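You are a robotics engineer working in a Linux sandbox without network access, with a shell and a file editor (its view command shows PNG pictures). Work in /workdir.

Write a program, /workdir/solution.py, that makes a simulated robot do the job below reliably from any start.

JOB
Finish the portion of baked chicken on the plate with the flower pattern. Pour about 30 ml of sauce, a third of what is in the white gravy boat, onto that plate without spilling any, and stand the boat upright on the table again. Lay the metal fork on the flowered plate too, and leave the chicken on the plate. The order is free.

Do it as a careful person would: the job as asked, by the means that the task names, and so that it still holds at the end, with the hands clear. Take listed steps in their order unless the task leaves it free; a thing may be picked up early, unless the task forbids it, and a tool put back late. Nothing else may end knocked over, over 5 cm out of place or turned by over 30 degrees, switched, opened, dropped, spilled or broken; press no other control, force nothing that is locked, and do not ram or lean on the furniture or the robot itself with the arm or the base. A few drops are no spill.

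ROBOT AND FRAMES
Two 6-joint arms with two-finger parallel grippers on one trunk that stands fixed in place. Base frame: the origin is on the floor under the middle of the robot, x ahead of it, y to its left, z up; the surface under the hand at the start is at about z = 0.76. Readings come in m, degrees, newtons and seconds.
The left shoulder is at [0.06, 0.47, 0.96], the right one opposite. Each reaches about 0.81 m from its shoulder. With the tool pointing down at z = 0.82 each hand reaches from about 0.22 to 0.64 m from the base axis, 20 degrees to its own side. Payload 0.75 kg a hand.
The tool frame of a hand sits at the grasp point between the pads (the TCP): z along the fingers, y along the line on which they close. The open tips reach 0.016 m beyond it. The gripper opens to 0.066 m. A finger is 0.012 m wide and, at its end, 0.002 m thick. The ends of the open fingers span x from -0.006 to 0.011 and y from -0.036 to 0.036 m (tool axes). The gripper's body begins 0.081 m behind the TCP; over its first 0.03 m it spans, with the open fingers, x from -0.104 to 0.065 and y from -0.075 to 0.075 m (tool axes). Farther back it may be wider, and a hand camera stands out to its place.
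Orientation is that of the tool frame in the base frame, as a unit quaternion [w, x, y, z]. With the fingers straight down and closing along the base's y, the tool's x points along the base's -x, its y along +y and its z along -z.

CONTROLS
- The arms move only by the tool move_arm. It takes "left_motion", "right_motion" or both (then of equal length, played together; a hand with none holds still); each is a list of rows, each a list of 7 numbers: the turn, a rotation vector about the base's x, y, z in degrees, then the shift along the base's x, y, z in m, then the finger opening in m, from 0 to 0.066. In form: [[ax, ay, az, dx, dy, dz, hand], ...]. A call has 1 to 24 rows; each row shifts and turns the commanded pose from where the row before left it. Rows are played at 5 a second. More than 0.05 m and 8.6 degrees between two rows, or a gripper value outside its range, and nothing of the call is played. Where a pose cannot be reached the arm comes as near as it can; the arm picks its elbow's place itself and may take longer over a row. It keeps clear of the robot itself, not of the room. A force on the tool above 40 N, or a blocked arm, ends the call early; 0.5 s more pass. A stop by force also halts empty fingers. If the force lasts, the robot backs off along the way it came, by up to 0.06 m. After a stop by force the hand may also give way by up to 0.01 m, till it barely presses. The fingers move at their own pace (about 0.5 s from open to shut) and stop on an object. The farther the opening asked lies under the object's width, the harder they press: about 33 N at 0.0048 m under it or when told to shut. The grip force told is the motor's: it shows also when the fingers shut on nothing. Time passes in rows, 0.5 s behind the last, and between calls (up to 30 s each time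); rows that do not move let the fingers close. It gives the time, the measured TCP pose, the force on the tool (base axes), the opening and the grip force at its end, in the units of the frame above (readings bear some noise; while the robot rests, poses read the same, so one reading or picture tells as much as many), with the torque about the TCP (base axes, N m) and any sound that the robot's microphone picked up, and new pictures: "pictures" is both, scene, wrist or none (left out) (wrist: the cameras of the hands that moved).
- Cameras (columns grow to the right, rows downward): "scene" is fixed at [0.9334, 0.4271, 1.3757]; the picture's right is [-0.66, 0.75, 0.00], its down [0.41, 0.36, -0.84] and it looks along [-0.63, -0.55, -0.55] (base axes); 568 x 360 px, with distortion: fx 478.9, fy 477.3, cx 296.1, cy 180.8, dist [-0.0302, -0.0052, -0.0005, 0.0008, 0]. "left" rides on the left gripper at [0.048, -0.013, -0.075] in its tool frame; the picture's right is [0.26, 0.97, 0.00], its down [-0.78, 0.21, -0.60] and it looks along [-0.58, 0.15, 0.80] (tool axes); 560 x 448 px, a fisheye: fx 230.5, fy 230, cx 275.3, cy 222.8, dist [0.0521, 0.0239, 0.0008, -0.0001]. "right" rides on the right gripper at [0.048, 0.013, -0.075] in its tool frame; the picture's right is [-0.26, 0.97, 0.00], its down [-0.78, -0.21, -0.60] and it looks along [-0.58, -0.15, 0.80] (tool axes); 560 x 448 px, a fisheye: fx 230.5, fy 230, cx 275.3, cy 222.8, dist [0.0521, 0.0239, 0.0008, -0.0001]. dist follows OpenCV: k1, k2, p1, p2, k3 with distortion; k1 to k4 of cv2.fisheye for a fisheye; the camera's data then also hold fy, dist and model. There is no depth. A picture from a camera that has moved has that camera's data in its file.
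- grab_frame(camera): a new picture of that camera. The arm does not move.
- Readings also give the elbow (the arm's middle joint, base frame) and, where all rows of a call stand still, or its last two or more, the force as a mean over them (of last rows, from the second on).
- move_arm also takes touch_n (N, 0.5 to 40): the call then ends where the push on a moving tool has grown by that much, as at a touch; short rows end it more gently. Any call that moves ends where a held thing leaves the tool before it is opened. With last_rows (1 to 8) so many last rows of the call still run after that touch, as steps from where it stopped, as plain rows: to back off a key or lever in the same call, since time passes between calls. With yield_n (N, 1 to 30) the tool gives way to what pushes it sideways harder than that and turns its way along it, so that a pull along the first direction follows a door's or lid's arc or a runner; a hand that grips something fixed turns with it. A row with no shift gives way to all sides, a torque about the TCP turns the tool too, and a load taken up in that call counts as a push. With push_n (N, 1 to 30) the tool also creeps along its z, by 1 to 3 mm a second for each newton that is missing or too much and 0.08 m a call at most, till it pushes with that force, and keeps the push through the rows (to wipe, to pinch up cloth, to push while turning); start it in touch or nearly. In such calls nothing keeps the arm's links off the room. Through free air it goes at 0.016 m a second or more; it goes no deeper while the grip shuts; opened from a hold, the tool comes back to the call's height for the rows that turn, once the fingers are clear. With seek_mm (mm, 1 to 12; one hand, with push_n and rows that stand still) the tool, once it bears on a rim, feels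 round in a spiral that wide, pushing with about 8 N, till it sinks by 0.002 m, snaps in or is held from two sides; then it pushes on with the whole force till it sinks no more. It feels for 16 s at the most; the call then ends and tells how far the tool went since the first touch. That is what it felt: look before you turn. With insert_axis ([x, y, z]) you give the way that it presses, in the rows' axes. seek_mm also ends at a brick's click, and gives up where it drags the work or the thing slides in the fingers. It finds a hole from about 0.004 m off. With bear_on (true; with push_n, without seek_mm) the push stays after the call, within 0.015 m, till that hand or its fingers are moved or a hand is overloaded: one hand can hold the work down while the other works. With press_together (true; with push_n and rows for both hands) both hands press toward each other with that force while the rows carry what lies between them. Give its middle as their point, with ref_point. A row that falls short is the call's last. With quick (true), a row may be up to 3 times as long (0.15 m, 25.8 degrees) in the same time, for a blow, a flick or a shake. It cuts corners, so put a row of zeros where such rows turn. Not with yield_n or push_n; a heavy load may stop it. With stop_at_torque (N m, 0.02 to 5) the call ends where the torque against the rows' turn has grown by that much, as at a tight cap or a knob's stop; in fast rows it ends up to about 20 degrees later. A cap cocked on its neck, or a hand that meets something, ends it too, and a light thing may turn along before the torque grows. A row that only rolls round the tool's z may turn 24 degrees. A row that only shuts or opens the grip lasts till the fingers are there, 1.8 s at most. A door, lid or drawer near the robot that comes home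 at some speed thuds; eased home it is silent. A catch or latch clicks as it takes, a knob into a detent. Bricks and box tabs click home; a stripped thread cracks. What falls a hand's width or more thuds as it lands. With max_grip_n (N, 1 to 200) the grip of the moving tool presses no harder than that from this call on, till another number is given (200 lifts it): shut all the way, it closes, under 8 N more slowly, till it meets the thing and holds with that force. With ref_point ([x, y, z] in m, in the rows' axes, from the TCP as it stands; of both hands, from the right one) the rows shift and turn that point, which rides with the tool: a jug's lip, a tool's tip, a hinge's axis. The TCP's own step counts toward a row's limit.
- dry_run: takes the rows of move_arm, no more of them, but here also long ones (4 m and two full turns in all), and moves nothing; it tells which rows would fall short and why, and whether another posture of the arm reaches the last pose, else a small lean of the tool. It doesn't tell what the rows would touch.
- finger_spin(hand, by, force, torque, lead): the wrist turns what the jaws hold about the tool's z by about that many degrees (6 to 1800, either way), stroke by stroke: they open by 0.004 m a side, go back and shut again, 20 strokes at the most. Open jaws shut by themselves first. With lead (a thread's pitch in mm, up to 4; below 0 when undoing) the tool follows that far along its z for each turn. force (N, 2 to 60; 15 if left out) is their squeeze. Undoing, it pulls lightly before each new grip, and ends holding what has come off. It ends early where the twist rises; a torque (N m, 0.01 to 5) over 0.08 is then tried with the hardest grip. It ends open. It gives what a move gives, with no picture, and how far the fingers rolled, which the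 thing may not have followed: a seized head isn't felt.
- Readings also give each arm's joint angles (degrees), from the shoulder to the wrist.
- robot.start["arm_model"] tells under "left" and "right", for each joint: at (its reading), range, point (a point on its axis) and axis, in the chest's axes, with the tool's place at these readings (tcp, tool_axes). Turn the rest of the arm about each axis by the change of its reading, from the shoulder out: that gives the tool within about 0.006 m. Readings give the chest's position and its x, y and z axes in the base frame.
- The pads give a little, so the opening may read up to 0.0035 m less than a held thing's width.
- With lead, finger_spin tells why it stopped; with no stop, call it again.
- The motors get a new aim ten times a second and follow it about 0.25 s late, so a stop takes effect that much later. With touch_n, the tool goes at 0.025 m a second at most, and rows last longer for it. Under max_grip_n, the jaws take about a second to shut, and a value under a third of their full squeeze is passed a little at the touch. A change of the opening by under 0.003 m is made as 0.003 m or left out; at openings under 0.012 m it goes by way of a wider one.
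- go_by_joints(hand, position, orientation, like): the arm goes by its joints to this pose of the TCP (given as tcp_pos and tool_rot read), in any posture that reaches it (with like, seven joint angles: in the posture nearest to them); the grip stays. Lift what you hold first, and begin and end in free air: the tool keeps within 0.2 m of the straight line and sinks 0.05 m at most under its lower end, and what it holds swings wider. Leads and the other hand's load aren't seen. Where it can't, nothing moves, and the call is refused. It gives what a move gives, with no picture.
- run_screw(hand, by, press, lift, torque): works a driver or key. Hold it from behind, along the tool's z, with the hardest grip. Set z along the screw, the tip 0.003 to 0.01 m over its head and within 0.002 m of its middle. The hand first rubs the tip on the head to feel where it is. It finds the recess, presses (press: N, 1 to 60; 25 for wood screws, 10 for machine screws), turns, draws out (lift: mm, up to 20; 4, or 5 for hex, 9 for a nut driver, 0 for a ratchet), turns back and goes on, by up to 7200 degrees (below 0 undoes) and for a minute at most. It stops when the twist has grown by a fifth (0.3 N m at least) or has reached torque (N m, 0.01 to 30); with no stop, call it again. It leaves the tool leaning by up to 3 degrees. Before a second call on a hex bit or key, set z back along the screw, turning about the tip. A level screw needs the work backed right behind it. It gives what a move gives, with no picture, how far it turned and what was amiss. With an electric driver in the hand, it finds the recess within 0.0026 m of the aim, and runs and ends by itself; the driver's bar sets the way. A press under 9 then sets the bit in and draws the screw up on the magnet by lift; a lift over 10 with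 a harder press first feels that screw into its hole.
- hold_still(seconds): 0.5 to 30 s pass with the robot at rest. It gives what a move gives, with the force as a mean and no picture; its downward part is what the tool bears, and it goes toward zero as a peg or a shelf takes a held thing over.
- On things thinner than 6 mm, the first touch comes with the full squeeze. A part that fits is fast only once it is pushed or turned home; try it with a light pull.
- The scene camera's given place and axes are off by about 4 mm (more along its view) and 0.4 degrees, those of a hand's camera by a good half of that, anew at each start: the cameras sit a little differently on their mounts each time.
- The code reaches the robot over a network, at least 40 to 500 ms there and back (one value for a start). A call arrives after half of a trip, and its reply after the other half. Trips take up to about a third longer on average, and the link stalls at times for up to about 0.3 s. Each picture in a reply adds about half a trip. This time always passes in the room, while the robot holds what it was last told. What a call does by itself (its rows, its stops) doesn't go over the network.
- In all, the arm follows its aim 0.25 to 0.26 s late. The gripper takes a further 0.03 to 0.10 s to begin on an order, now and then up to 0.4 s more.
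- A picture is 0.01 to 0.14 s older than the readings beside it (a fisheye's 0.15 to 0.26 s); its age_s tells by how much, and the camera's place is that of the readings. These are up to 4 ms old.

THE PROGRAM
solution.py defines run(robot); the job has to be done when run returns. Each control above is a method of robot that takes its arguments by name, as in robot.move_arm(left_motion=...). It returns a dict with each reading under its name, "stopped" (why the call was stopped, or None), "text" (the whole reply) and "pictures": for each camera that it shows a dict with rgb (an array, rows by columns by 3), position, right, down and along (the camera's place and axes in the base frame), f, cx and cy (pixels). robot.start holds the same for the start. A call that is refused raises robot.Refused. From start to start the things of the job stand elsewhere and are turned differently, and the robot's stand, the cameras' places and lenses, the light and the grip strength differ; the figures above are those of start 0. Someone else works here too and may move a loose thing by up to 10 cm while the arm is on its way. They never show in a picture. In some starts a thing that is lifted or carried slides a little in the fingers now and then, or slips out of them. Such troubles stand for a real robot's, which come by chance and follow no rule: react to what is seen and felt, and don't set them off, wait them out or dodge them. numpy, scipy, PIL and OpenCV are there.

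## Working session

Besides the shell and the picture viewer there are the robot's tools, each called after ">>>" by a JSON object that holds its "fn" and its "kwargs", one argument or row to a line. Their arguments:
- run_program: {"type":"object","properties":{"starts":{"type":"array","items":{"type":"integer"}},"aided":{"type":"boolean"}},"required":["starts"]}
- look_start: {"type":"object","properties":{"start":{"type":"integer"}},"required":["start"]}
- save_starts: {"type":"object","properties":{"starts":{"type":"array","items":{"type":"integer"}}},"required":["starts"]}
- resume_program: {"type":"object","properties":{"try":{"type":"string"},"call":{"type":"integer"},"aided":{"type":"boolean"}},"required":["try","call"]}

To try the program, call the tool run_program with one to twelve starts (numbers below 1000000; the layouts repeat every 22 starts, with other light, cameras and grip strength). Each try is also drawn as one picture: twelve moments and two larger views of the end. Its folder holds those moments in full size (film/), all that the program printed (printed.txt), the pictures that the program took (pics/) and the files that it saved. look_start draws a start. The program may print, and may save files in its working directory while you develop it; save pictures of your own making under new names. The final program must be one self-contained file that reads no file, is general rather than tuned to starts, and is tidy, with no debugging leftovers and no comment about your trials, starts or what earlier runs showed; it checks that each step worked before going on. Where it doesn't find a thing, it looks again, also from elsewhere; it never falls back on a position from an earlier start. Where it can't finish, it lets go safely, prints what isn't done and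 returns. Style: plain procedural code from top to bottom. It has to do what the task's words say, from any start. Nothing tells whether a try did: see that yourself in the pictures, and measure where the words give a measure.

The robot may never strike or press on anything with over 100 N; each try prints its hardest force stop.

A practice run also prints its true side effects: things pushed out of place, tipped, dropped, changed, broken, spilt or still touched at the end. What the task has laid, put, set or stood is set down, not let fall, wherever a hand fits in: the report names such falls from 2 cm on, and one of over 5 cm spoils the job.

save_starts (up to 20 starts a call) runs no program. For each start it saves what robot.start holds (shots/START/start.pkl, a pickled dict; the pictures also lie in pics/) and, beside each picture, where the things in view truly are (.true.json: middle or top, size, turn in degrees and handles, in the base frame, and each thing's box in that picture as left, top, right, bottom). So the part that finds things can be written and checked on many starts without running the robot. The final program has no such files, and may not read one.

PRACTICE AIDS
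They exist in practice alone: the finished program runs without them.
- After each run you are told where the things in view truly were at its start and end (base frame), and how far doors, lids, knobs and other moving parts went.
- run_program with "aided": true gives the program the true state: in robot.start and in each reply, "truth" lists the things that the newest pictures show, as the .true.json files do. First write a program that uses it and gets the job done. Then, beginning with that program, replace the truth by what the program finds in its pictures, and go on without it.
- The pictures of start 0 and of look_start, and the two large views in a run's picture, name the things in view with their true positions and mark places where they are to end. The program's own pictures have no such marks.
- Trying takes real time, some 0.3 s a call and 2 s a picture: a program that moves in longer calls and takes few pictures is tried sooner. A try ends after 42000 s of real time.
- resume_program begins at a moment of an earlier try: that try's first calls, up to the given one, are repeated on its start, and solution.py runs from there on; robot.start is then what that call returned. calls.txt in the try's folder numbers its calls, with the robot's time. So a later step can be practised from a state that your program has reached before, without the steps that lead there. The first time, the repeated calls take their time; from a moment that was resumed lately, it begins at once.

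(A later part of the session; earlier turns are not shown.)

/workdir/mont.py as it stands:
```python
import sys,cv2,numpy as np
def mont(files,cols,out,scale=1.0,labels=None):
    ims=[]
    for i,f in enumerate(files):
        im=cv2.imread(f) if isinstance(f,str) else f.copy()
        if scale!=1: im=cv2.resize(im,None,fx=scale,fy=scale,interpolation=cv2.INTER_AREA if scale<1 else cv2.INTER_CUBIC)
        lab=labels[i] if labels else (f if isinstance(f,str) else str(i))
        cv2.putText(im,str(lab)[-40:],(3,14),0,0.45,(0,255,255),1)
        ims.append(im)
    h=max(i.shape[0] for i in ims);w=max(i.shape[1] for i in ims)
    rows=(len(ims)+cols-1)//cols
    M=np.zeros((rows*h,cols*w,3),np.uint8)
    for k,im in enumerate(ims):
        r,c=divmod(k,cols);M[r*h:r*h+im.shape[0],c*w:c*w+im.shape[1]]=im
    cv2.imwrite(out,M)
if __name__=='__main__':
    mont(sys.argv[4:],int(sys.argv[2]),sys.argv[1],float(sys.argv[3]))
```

View /workdir/v/a.png

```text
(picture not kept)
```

View /workdir/v/b.png

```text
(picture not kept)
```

```bash
cd /workdir
cat > lib0.py <<'E'
import numpy as np, cv2, pickle
from scipy.spatial.transform import Rotation as Rot
def q2R(q): return Rot.from_quat([q[1],q[2],q[3],q[0]]).as_matrix()
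def rv(v): return Rot.from_rotvec(np.radians(v)).as_matrix()
def torv(R): return np.degrees(Rot.from_matrix(R).as_rotvec())
DOWN=np.diag([-1.,1,-1])
class Bot:
    def __init__(s,robot):
        s.r=robot; s.last=robot.start; s.log=[('start',robot.start)]
        s.cmd={h:s.pose(h) for h in('left','right')}; s.gap={h:robot.start[h+'_finger_gap'] for h in('left','right')}
    def pose(s,h): return np.array(s.last[h+'_tcp_pos']),q2R(s.last[h+'_tool_rot'])
    def note(s,tag,r,h=None):
        s.log.append((tag,r))
        if 'left_tcp_pos' in r: s.last=r
        if h:
            p,R=s.pose(h);cp,cR=s.cmd[h]
            print(len(s.log)-1,tag,'t',r['t'],'p',p.round(4),'err',((p-cp)*1000).round(1),torv(R@cR.T).round(1),'F',r[h+'_ft_force'],'T',r[h+'_wrist_torque'],'gap',r[h+'_finger_gap'],r[h+'_grasp_force'],r['stopped'] or '')
    def go(s,h,p,R=None,gap=None,step=0.03,deg=6,pics='none',hold=0,tag='go',**kw):
        p0,R0=s.cmd[h]; p=np.array(p,float); R=R0 if R is None else R
        if gap is not None: s.gap[h]=gap
        w=torv(R@R0.T); n=int(max(1,np.ceil(np.linalg.norm(p-p0)/step),np.ceil(np.linalg.norm(w)/deg)))
        rows=[[*(w/n),*((p-p0)/n),s.gap[h]]]*n+[[0,0,0,0,0,0,s.gap[h]]]*hold
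        rows=[[float(x) for x in r] for r in rows]
        s.cmd[h]=(p,R)
        for i in range(0,len(rows),24):
            r=s.r.move_arm(**{h+'_motion':rows[i:i+24]},pictures=pics if i+24>=len(rows) else 'none',**kw)
            s.note(tag,r,h)
            if r['stopped']: break
        return r
    def save(s): pickle.dump(s.log,open('log.pkl','wb'))
def thing(r,name):
    return [t for t in r['truth'] if t['name']==name]
E
cat > exp1.py <<'E'
def run(robot):
    b=Bot(robot)
    print(robot.start['truth'] if len(str(robot.start['truth']))<1500 else str(robot.start['truth'])[:1500])
    try:
        c=np.array([0.34,0.115,0.0])
        b.go('right',[0.36,-0.33,1.10],DOWN)
        for p,R in [([0.36,0.115,0.93],DOWN),([0.36,0.115,0.93],DOWN),([0.34,0.19,0.90],rv([0,0,90])@DOWN),([0.34,0.21,0.87],rv([0,0,90])@DOWN),
                    ([0.34,0.21,0.90],rv([0,0,-90])@DOWN),([0.34,0.22,0.87],rv([-30,0,0])@rv([0,0,-90])@DOWN),([0.34,0.24,0.86],rv([-50,0,0])@rv([0,0,-90])@DOWN),
                    ([0.34,0.2,0.95],DOWN),([0.28,0.16,0.89],rv([0,-30,0])@DOWN),([0.27,0.2,0.86],rv([0,-45,0])@DOWN),([0.36,0.115,0.95],DOWN)]:
            r=b.go('left',p,R,pics='both',hold=3)
        print(r['text'])
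    finally: b.save()
E
cat lib0.py exp1.py > solution.py
```

```text
(no output)
```

>>> {"fn": "run_program", "kwargs": {
  "starts": [0],
  "aided": true
}}

```text
start 0: the program ran to its end; ended at 39 s after 13 calls; force stops 0; side effects: none; picture: runs/003_start0/film.png
truly, at the start (base frame, m): gravy boat middle [0.34, 0.115, 0.797], turned 90.0 degrees; flowered plate middle [0.54, 0.0, 0.771], turned 90.0 degrees; table top [0.58, 0.15, 0.76], turned 90.0 degrees; dinner fork middle [0.328, -0.112, 0.768], turned -123.0 degrees; pepper mill middle [0.41, -0.245, 0.85], turned 90.0 degrees; salt shaker middle [0.32, -0.25, 0.804], turned 90.0 degrees; tumbler middle [0.54, -0.27, 0.806], turned 90.0 degrees; lump of baked cheese with spinach middle [0.431, 0.276, 0.769]; baked cheese curd middle [0.46, 0.292, 0.768]; spinach clump middle [0.438, 0.327, 0.768]; baked chicken thigh middle [0.589, -0.027, 0.789]; dinner plate middle [0.43, -0.45, 0.779], turned 90.0 degrees; dinner plate middle [0.43, -0.45, 0.772], turned 90.0 degrees; tumbler middle [0.655, -0.26, 0.806], turned 90.0 degrees; baked cheese curd middle [0.508, 0.298, 0.767]; spinach clump middle [0.526, 0.334, 0.769]
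truly, at the end (base frame, m): gravy boat middle [0.34, 0.115, 0.797], turned 90.0 degrees; flowered plate middle [0.54, 0.0, 0.771], turned 90.0 degrees; table top [0.58, 0.15, 0.76], turned 90.0 degrees; dinner fork middle [0.328, -0.112, 0.768], turned -123.0 degrees; lump of baked cheese with spinach middle [0.431, 0.276, 0.769]; baked cheese curd middle [0.46, 0.292, 0.768]; pepper mill middle [0.41, -0.245, 0.85], turned 90.0 degrees; spinach clump middle [0.438, 0.327, 0.768]; baked cheese curd middle [0.508, 0.298, 0.767]; salt shaker middle [0.32, -0.25, 0.804], turned 90.0 degrees; baked chicken thigh middle [0.589, -0.027, 0.789]; baked chicken thigh middle [0.582, 0.271, 0.776]; spinach clump middle [0.526, 0.334, 0.769]; lump of baked cheese with spinach middle [0.441, 0.397, 0.767]; foil-lined baking pan middle [0.598, 0.301, 0.788], turned -10.0 degrees; dinner plate middle [0.43, -0.45, 0.779], turned 90.0 degrees
 -0.1] F [13.7, 7.5, 7.1] T [-0.13, 0.08, -0.03] gap 0.066 0.0 
2 go t 4.3 p [0.359  0.1145 0.9346] err [-1.  -0.5  4.6] [-0.2 -0.3 -0.1] F [-0.5, -0.3, 5.0] T [0.32, 0.31, 0.03] gap 0.066 0.0 
3 go t 6.0 p [0.3591 0.1146 0.9342] err [-0.9 -0.4  4.2] [-0.2 -0.3  0. ] F [-1.8, 1.6, 3.4] T [0.29, 0.26, 0.03] gap 0.066 0.0 
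4 go t 10.5 p [0.3381 0.1915 0.8945] err [-1.9  1.5 -5.5] [ 2.4  0.6 -0.2] F [10.9, -11.5, -1.4] T [0.25, 0.34, 0.03] gap 0.066 0.0 
5 go t 12.4 p [0.3376 0.212  0.8682] err [-2.4  2.  -1.8] [2.1 0.3 0.2] F [11.1, -10.8, -1.3] T [0.25, 0.31, 0.09] gap 0.066 0.2 
6 go t 18.2 p [0.3355 0.2136 0.885 ] err [ -4.5   3.6 -15. ] [ 1.2  1.6 36.1] F [-2.2, 0.1, -9.9] T [-0.22, -0.35, -0.02] gap 0.066 0.0 
7 go t 20.7 p [0.336  0.2135 0.8916] err [-4.   3.5 -8.4] [0.8 2.6 0.2] F [-1.8, 1.2, -9.1] T [-0.23, -0.36, 0.01] gap 0.066 0.0 
8 go t 23.2 p [0.3377 0.2204 0.8683] err [-2.3  0.4 -1.7] [-0.   2.1 -0.8] F [10.8, -5.9, -2.5] T [0.03, 0.38, -0.26] gap 0.066 0.0 
9 go t 25.5 p [0.3412 0.2397 0.8661] err [ 1.2 -0.3  6.1] [-0.3  0.2 -0.5] F [3.0, -2.8, 4.6] T [0.43, -0.19, 0.17] gap 0.066 0.0 
10 go t 30.4 p [0.338  0.2024 0.9531] err [-2.   2.4  3.1] [-0.5 -0.2 -0.1] F [-9.8, 10.5, -5.5] T [-0.37, -0.26, 0.01] gap 0.066 0.0 
11 go t 33.0 p [0.2821 0.1598 0.898 ] err [ 2.1 -0.2  8. ] [-0.6 -0.7 -0.1] F [2.5, -2.7, 6.9] T [0.33, 0.04, 0.26] gap 0.066 0.0 
12 go t 35.1 p [0.2704 0.1974 0.8667] err [ 0.4 -2.6  6.7] [-0.9 -0.3 -0.8] F [2.0, -1.7, 5.3] T [-0.24, 0.33, -0.14] gap 0.066 0.0 
13 go t 38.2 p [0.3577 0.1166 0.952 ] err [-2.3  1.6  2. ] [-0.3 -0.3 -0.1] F [-12.1, 13.4, -4.6] T [-0.11, -0.2, 0.01] gap 0.066 0.0 
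t: 38.2
left_tcp_pos: [0.3577, 0.1166, 0.952]
left_tool_rot: [0.003, 0.001, 1.0, -0.003]
left_ft_force: [-12.1, 13.4, -4.6]
left_mean force: [-11.73, 12.82, -4.06]
left_wrist_torque: [-0.11, -0.2, 0.01]
left_finger_gap: 0.066
left_grasp_force: 0.0
left_joint angles: [49.9, 22.0, 0.0, 80.4, 0.0, 77.3, 49.7]
left_elbow: [0.1682, 0.3421, 1.2161]
right_tcp_pos: [0.3622, -0.3291, 1.1001]
right_tool_rot: [-0.003, 0.001, 1.0, 0.002]
right_ft_force: [2.5, 0.9, 0.5]
right_mean force: [2.16, 1.21, -0.39]
right_wrist_torque: [0.02, -0.02, 0.0]
right_finger_gap: 0.066
right_grasp_force: 0.0
right_joint angles: [24.8, -4.4, 0.0, 87.5, 0.3, 97.2, 24.9]
right_elbow: [0.093, -0.4548, 1.2642]
left joints allow a turn about the tool's z of: [220.0, -120.0]
chest position: [-0.0, 0.0, 0.9601]
chest axes: [[1.0, 0.0, 0.0], [0.0, 1.0, 0.0], [0.0, 0.0, 1.0]]
```

```bash
cd /workdir; ls runs/003_start0 runs/003_start0/*/; head -c 2500 runs/003_start0/printed.txt; cat runs/003_start0/calls.txt | cut -c1-200 | head -5; python3 mont.py v/a.png 3 1 $(ls runs/003_start0/pics/*left.png | tail -n +2 | sed -n '1p;3,4p;5,7p;9,11p')
```

```text
runs/003_start0:
calls.txt
film
film.png
log.pkl
pics
printed.txt
solution.py

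runs/003_start0/film/:
00_0s.png
01_4s.png
02_6s.png
03_12s.png
04_18s.png
05_21s.png
06_23s.png
07_26s.png
08_30s.png
09_35s.png
10_38s.png
11_39s.png

runs/003_start0/pics/:
000_left.json
000_left.png
000_right.json
000_right.png
000_scene.json
000_scene.png
002_left.json
002_left.png
002_scene.json
002_scene.png
003_left.json
003_left.png
003_scene.json
003_scene.png
004_left.json
004_left.png
004_scene.json
004_scene.png
005_left.json
005_left.png
005_scene.json
005_scene.png
008_left.json
008_left.png
008_scene.json
008_scene.png
009_left.json
009_left.png
009_scene.json
009_scene.png
010_left.json
010_left.png
010_scene.json
010_scene.png
011_left.json
011_left.png
011_scene.json
011_scene.png
012_left.json
012_left.png
012_scene.json
012_scene.png
013_left.json
013_left.png
013_scene.json
013_scene.png
014_left.json
014_left.png
014_scene.json
014_scene.png
[{'name': 'gravy boat', 'centre': [0.34, 0.115, 0.797], 'size': [0.2, 0.093, 0.075], 'yaw': 90.0, 'tilt': 0, 'foot_top_z': [0.76, 0.835], 'handles': [[0.34, 0.211, 0.809]]}, {'name': 'flowered plate', 'centre': [0.54, 0.0, 0.771], 'size': [0.268, 0.268, 0.023], 'yaw': 90.0, 'tilt': 0, 'foot_top_z': [0.76, 0.783]}, {'name': 'table', 'top': [0.58, 0.15, 0.76], 'size': [1.44, 0.56], 'yaw': 90.0}, {'name': 'dinner fork', 'centre': [0.328, -0.112, 0.768], 'size': [0.198, 0.028, 0.015], 'yaw': -123.0, 'tilt': 3, 'foot_top_z': [0.759, 0.776]}, {'name': 'pepper mill', 'centre': [0.41, -0.245, 0.85], 'size': [0.056, 0.056, 0.18], 'yaw': 90.0, 'tilt': 0, 'foot_top_z': [0.76, 0.94]}, {'name': 'salt shaker', 'centre': [0.32, -0.25, 0.804], 'size': [0.042, 0.042, 0.088], 'yaw': 90.0, 'tilt': 0, 'foot_top_z': [0.76, 0.848]}, {'name': 'tumbler', 'centre': [0.54, -0.27, 0.806], 'size': [0.08, 0.078, 0.092], 'yaw': 90.0, 'tilt':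 0, 'foot_top_z': [0.76, 0.852]}, {'name': 'lump of baked cheese with spinach', 'centre': [0.431, 0.276, 0.769], 'corners': [[0.412, 0.287, 0.768], [0.435, 0.247, 0.77], [0.453, 0.275, 0.767], [0.415, 0.3, 0.768]], 'top_z': 0.777}, {'name': 'baked cheese curd', 'centre': [0.46, 0.292, 0.768], 'corners': [[0.45, 0.287, 0.766], [0.462, 0.277, 0.768], [0.469, 0.292, 0.764], [0.458, 0.305, 0.766]], 'top_z': 0.773}, {'name': 'spinach clump', 'centre': [0.438, 0.327, 0.768], 'corners': [[0.418, 0.326, 0.767], [0.437, 0.295, 0.766], [0.46, 0.318, 0.77], [0.43, 0.358, 0.764]],
1 go t 1.9 p [ 0.3641 -0.3274  1.0966] err [ 4.1  2.6 -3.4] [-0.1  0.8 -0.1] F [13.7, 7.5, 7.1] T [-0.13, 0.08, -0.03] gap 0.066 0.0 
2 go t 4.3 p [0.359  0.1145 0.9346] err [-1.  -0.5  4.6] [-0.2 -0.3 -0.1] F [-0.5, -0.3, 5.0] T [0.32, 0.31, 0.03] gap 0.066 0.0 
3 go t 6.0 p [0.3591 0.1146 0.9342] err [-0.9 -0.4  4.2] [-0.2 -0.3  0. ] F [-1.8, 1.6, 3.4] T [0.29, 0.26, 0.03] gap 0.066 0.0 
4 go t 10.5 p [0.3381 0.1915 0.8945] err [-1.9  1.5 -5.5] [ 2.4  0.6 -0.2] F [10.9, -11.5, -1.4] T [0.25, 0.34, 0.03] gap 0.066 0.0 
5 go t 12.4 p [0.3376 0.212  0.8682] err [-2.4  2.  -1.8] [2.1 0.3 0.2] F [11.1, -10.8, -1.3] T [0.25, 0.31, 0.09] gap 0.066 0.2 
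6 go t 18.2 p [0.3355 0.2136 0.885 ] err [ -4.5   3.6 -15. ] [ 1.2  1.6 36.1] F [-2.2, 0.1, -9.9] T [-0.22, -0.35, -0.02] gap 0.066 0.0 
7 go t 20.7 p [0.336  0.2135 0.8916] err [-4.   3.5 -8.4] [0.8 2.6 0.2] F [-1.8, 1.2, -9.1] T [-0.23, -0.36, 0.01] gap 0.066 0.0 
8 go t 23.2 p [0.3377 0.2204 0.8683] err [-2.3  0.4 -1.7] [-0.   2.1 -0.8] F1 1.9 s move_arm
2 4.3 s move_arm
3 6.0 s move_arm
4 10.5 s move_arm
5 12.4 s move_arm
```

View /workdir/v/a.png

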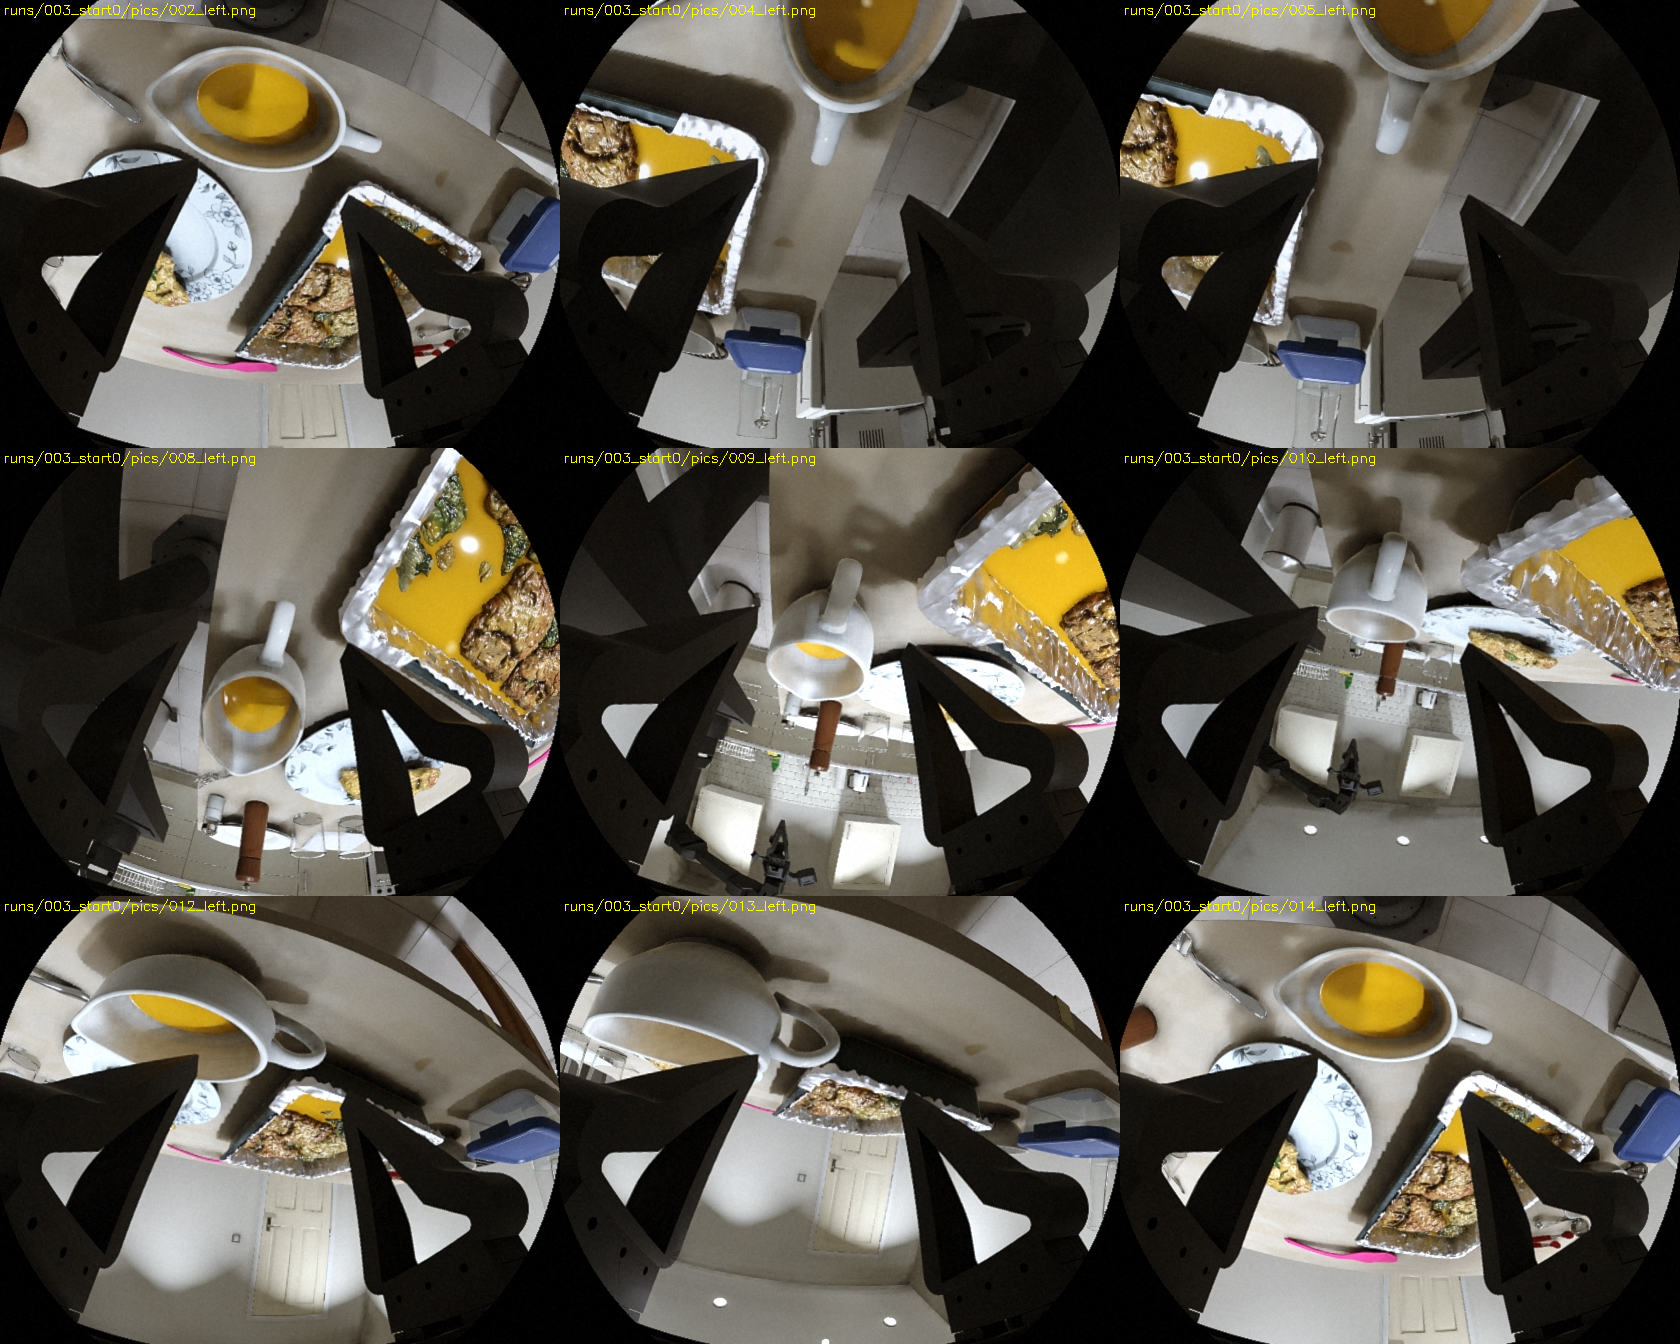

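```bash
cd /workdir; cat > cam.py <<'E'
import numpy as np, cv2
def project(c,P):
    P=np.asarray(P,float); d=P-c['position']
    x,y,z=d@np.asarray(c['right']),d@np.asarray(c['down']),d@np.asarray(c['along'])
    k=c['dist']
    if c['model']=='fisheye':
        r=np.hypot(x,y)+1e-12; t=np.arctan2(r,z); t2=t*t
        s=t*(1+t2*(k[0]+t2*(k[1]+t2*(k[2]+t2*k[3]))))/r
        u,v=x*s,y*s
    else:
        z=np.maximum(z,1e-3);x,y=x/z,y/z;r2=np.minimum(x*x+y*y,1.5);s=1+r2*(k[0]+r2*(k[1]+r2*k[4]))
        u=x*s+2*k[2]*x*y+k[3]*(r2+2*x*x); v=y*s+k[2]*(r2+2*y*y)+2*k[3]*x*y
    return np.stack([c['f']*u+c['cx'],c['fy']*v+c['cy']],-1)
def rays(c,px):
    px=np.asarray(px,float);u=(px[...,0]-c['cx'])/c['f'];v=(px[...,1]-c['cy'])/c['fy'];k=c['dist']
    if c['model']=='fisheye':
        r=np.hypot(u,v)+1e-12;t=r.copy()
        for _ in range(12):
            t2=t*t;t=t-(t*(1+t2*(k[0]+t2*(k[1]+t2*(k[2]+t2*k[3]))))-r)/(1+t2*(3*k[0]+t2*(5*k[1]+t2*(7*k[2]+9*t2*k[3]))))
        x,y,z=u/r*np.sin(t),v/r*np.sin(t),np.cos(t)
    else:
        x,y=u.copy(),v.copy()
        for _ in range(8):
            r2=x*x+y*y;s=1+r2*(k[0]+r2*(k[1]+r2*k[4]))
            x,y=(u-2*k[2]*x*y-k[3]*(r2+2*x*x))/s,(v-k[2]*(r2+2*y*y)-2*k[3]*x*y)/s
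        z=np.ones_like(x)
    d=x[...,None]*np.asarray(c['right'])+y[...,None]*np.asarray(c['down'])+z[...,None]*np.asarray(c['along'])
    return d/np.linalg.norm(d,axis=-1,keepdims=True)
def onplane(c,px,z):
    d=rays(c,px);return c['position']+d*((z-c['position'][2])/d[...,2:3])
def rectify(c,o,a,b,ra,rb,res,img=None):
    u=np.arange(ra[0],ra[1],res);v=np.arange(rb[0],rb[1],res)
    P=np.asarray(o)+u[None,:,None]*np.asarray(a)+v[:,None,None]*np.asarray(b)
    m=project(c,P).astype(np.float32)
    return cv2.remap(c['rgb'] if img is None else img,m[...,0],m[...,1],cv2.INTER_CUBIC)
def grid(im,ra,rb,res,step=0.01):
    im=im.copy();o=im.copy()
    for u in np.arange(np.ceil(ra[0]/step)*step,ra[1],step):
        x=int(round((u-ra[0])/res));cv2.line(o,(x,0),(x,im.shape[0]),(255,0,0) if round(u/step)%5==0 else (0,255,255),1)
        if round(u/step)%2==0: cv2.putText(im,'%d'%round(u*1000),(x,im.shape[0]-4),0,0.35,(255,0,255),1);cv2.putText(o,'%d'%round(u*1000),(x,im.shape[0]-4),0,0.35,(255,0,255),1)
    for v in np.arange(np.ceil(rb[0]/step)*step,rb[1],step):
        y=int(round((v-rb[0])/res));cv2.line(o,(0,y),(im.shape[1],y),(255,0,0) if round(v/step)%5==0 else (0,255,255),1)
        cv2.putText(im,'%d'%round(v*1000),(0,y),0,0.35,(255,0,255),1);cv2.putText(o,'%d'%round(v*1000),(0,y),0,0.35,(255,0,255),1)
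    return cv2.addWeighted(im,0.75,o,0.25,0)
E
python3 - <<'E'
import pickle,json
from cam import *
from mont import mont
L=pickle.load(open('runs/003_start0/log.pkl','rb'))
ims=[]
ra,rb,res=(-0.115,0.115),(-0.1,0.01),0.0003
for i in [11,12]:
    c=L[i][1]['pictures']['left']
    ims.append(grid(rectify(c,[0.34,0.115,0.76],[0,1,0],[0,0,-1],ra,rb,res),ra,rb,res)[...,::-1])
for s in [2,20]:
    st=pickle.load(open(f'shots/{s}/start.pkl','rb'));c=st['pictures']['scene']
    t=[t for t in json.load(open(f'shots/{s}/pics/000_scene.true.json'))['things'] if t['name']=='gravy boat'][0]
    ims.append(grid(rectify(c,[*t['centre'][:2],0.76],[0,1,0],[0,0,-1],ra,rb,res),ra,rb,res)[...,::-1])
rb=(-0.06,0.06)
for i in [2,13]:
    c=L[i][1]['pictures']['left']
    ims.append(grid(rectify(c,[0.34,0.115,0.83],[0,1,0],[1,0,0],ra,rb,res),ra,rb,res)[...,::-1])
mont(ims,2,'v/a.png')
E
```

```text
(no output)
```

View /workdir/v/a.png

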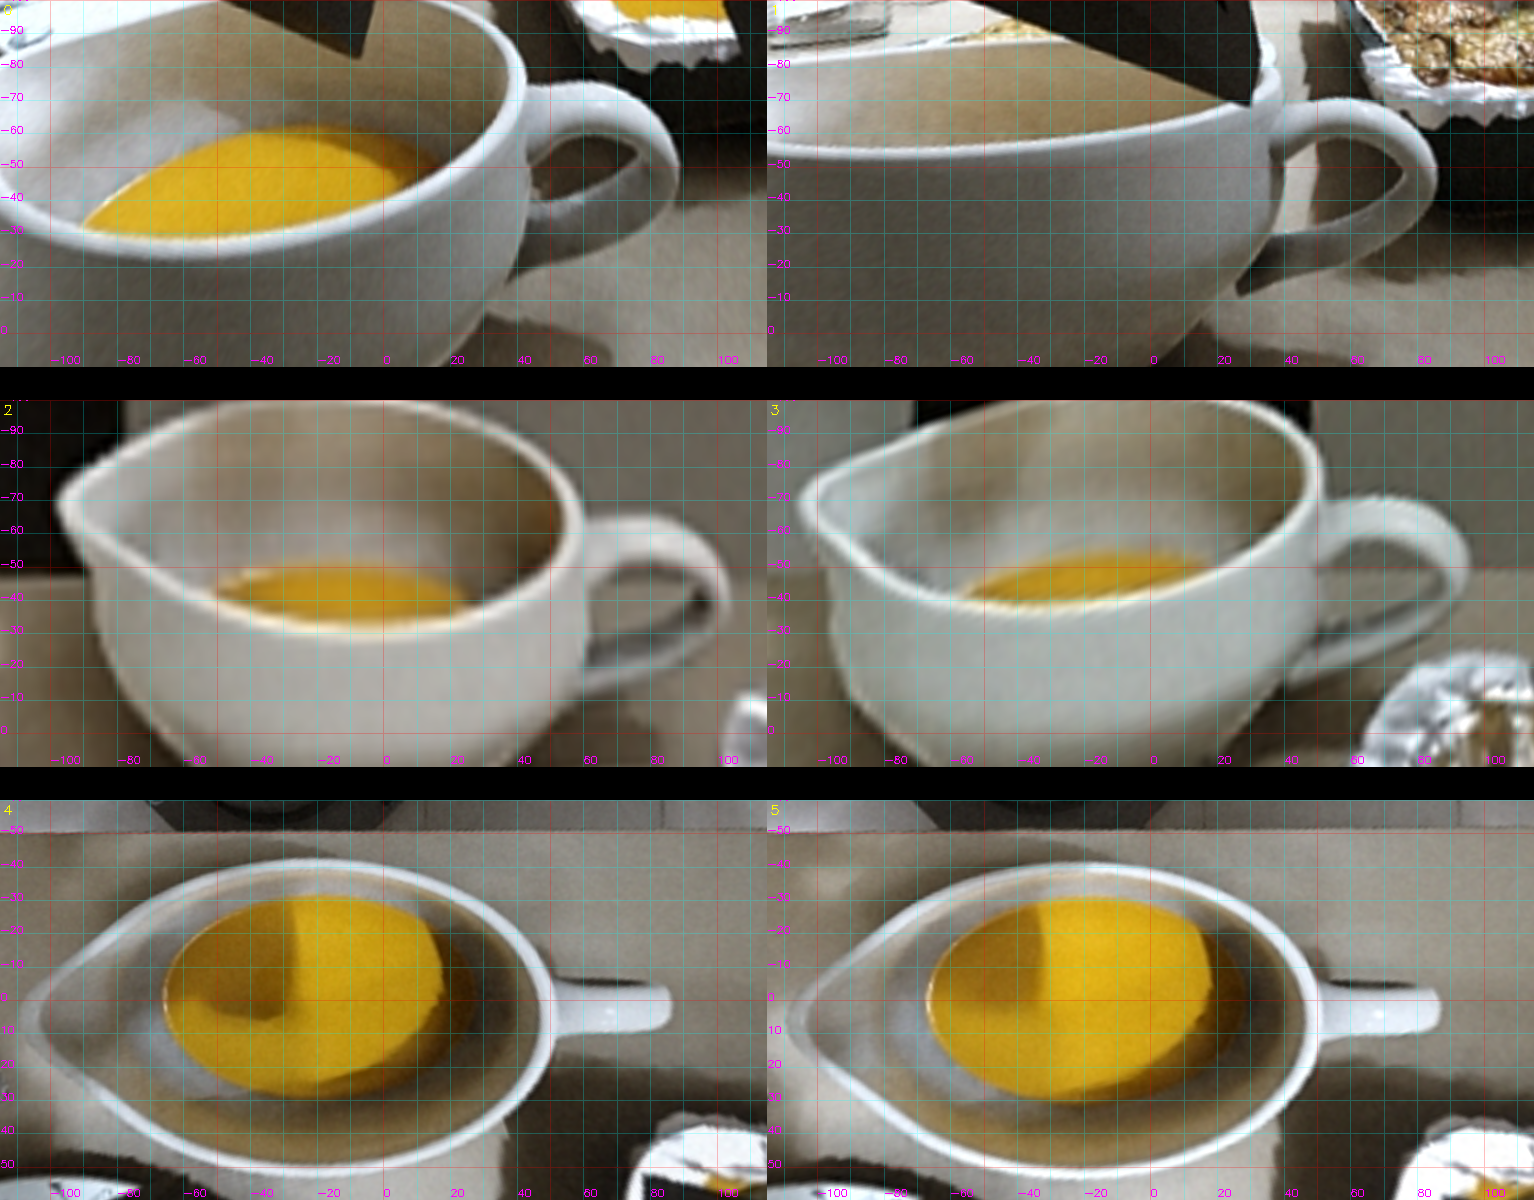

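```bash
cd /workdir; cat > exp2.py <<'E'
def run(robot):
    b=Bot(robot)
    def bt(r):
        for t in thing(r,'gravy boat'): print('   boat',{k:v for k,v in t.items() if k not in('name','size')})
    try:
        b.go('right',[0.46,-0.10,1.0],DOWN)
        R=rv([-35,0,0])@rv([0,0,90])@DOWN
        g=np.array([0.34,0.115+0.078-0.008,0.76+0.045])
        b.go('left',g-R[:,2]*0.08,R,pics='both',hold=3)
        b.go('left',g,R,pics='both',hold=3,step=0.015)
        r=b.go('left',g,R,gap=0,pics='both',hold=4);bt(r)
        for dz in (0.02,0.05,0.1):
            r=b.go('left',g+[0,0,dz],R,pics='both',hold=3,step=0.008);bt(r)
        lip=R.T@(np.array([0.34,0.015-0.008,0.832])-g)
        Rz=rv([0,0,35])
        L=np.array([0.505,0.04,0.90])
        r=b.go('left',L-Rz@R@lip,Rz@R,pics='both',hold=3,step=0.015,deg=3);bt(r)
        for a in [15,30,36,42,46,50,54,58,62,62,40,20,0]:
            Ra=Rz@rv([a,0,0])@R
            L[2]=0.90-0.05*min(a,40)/40
            r=b.go('left',L-Ra@lip,Ra,hold=8,step=0.01,deg=2,tag='a%d'%a,pics='both');bt(r)
            r=robot.grab_frame(camera='right');b.note('grab',r)
        print(r['text'])
    finally: b.save()
E
cat lib0.py exp2.py > solution.py
```

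```text
(no output)
```

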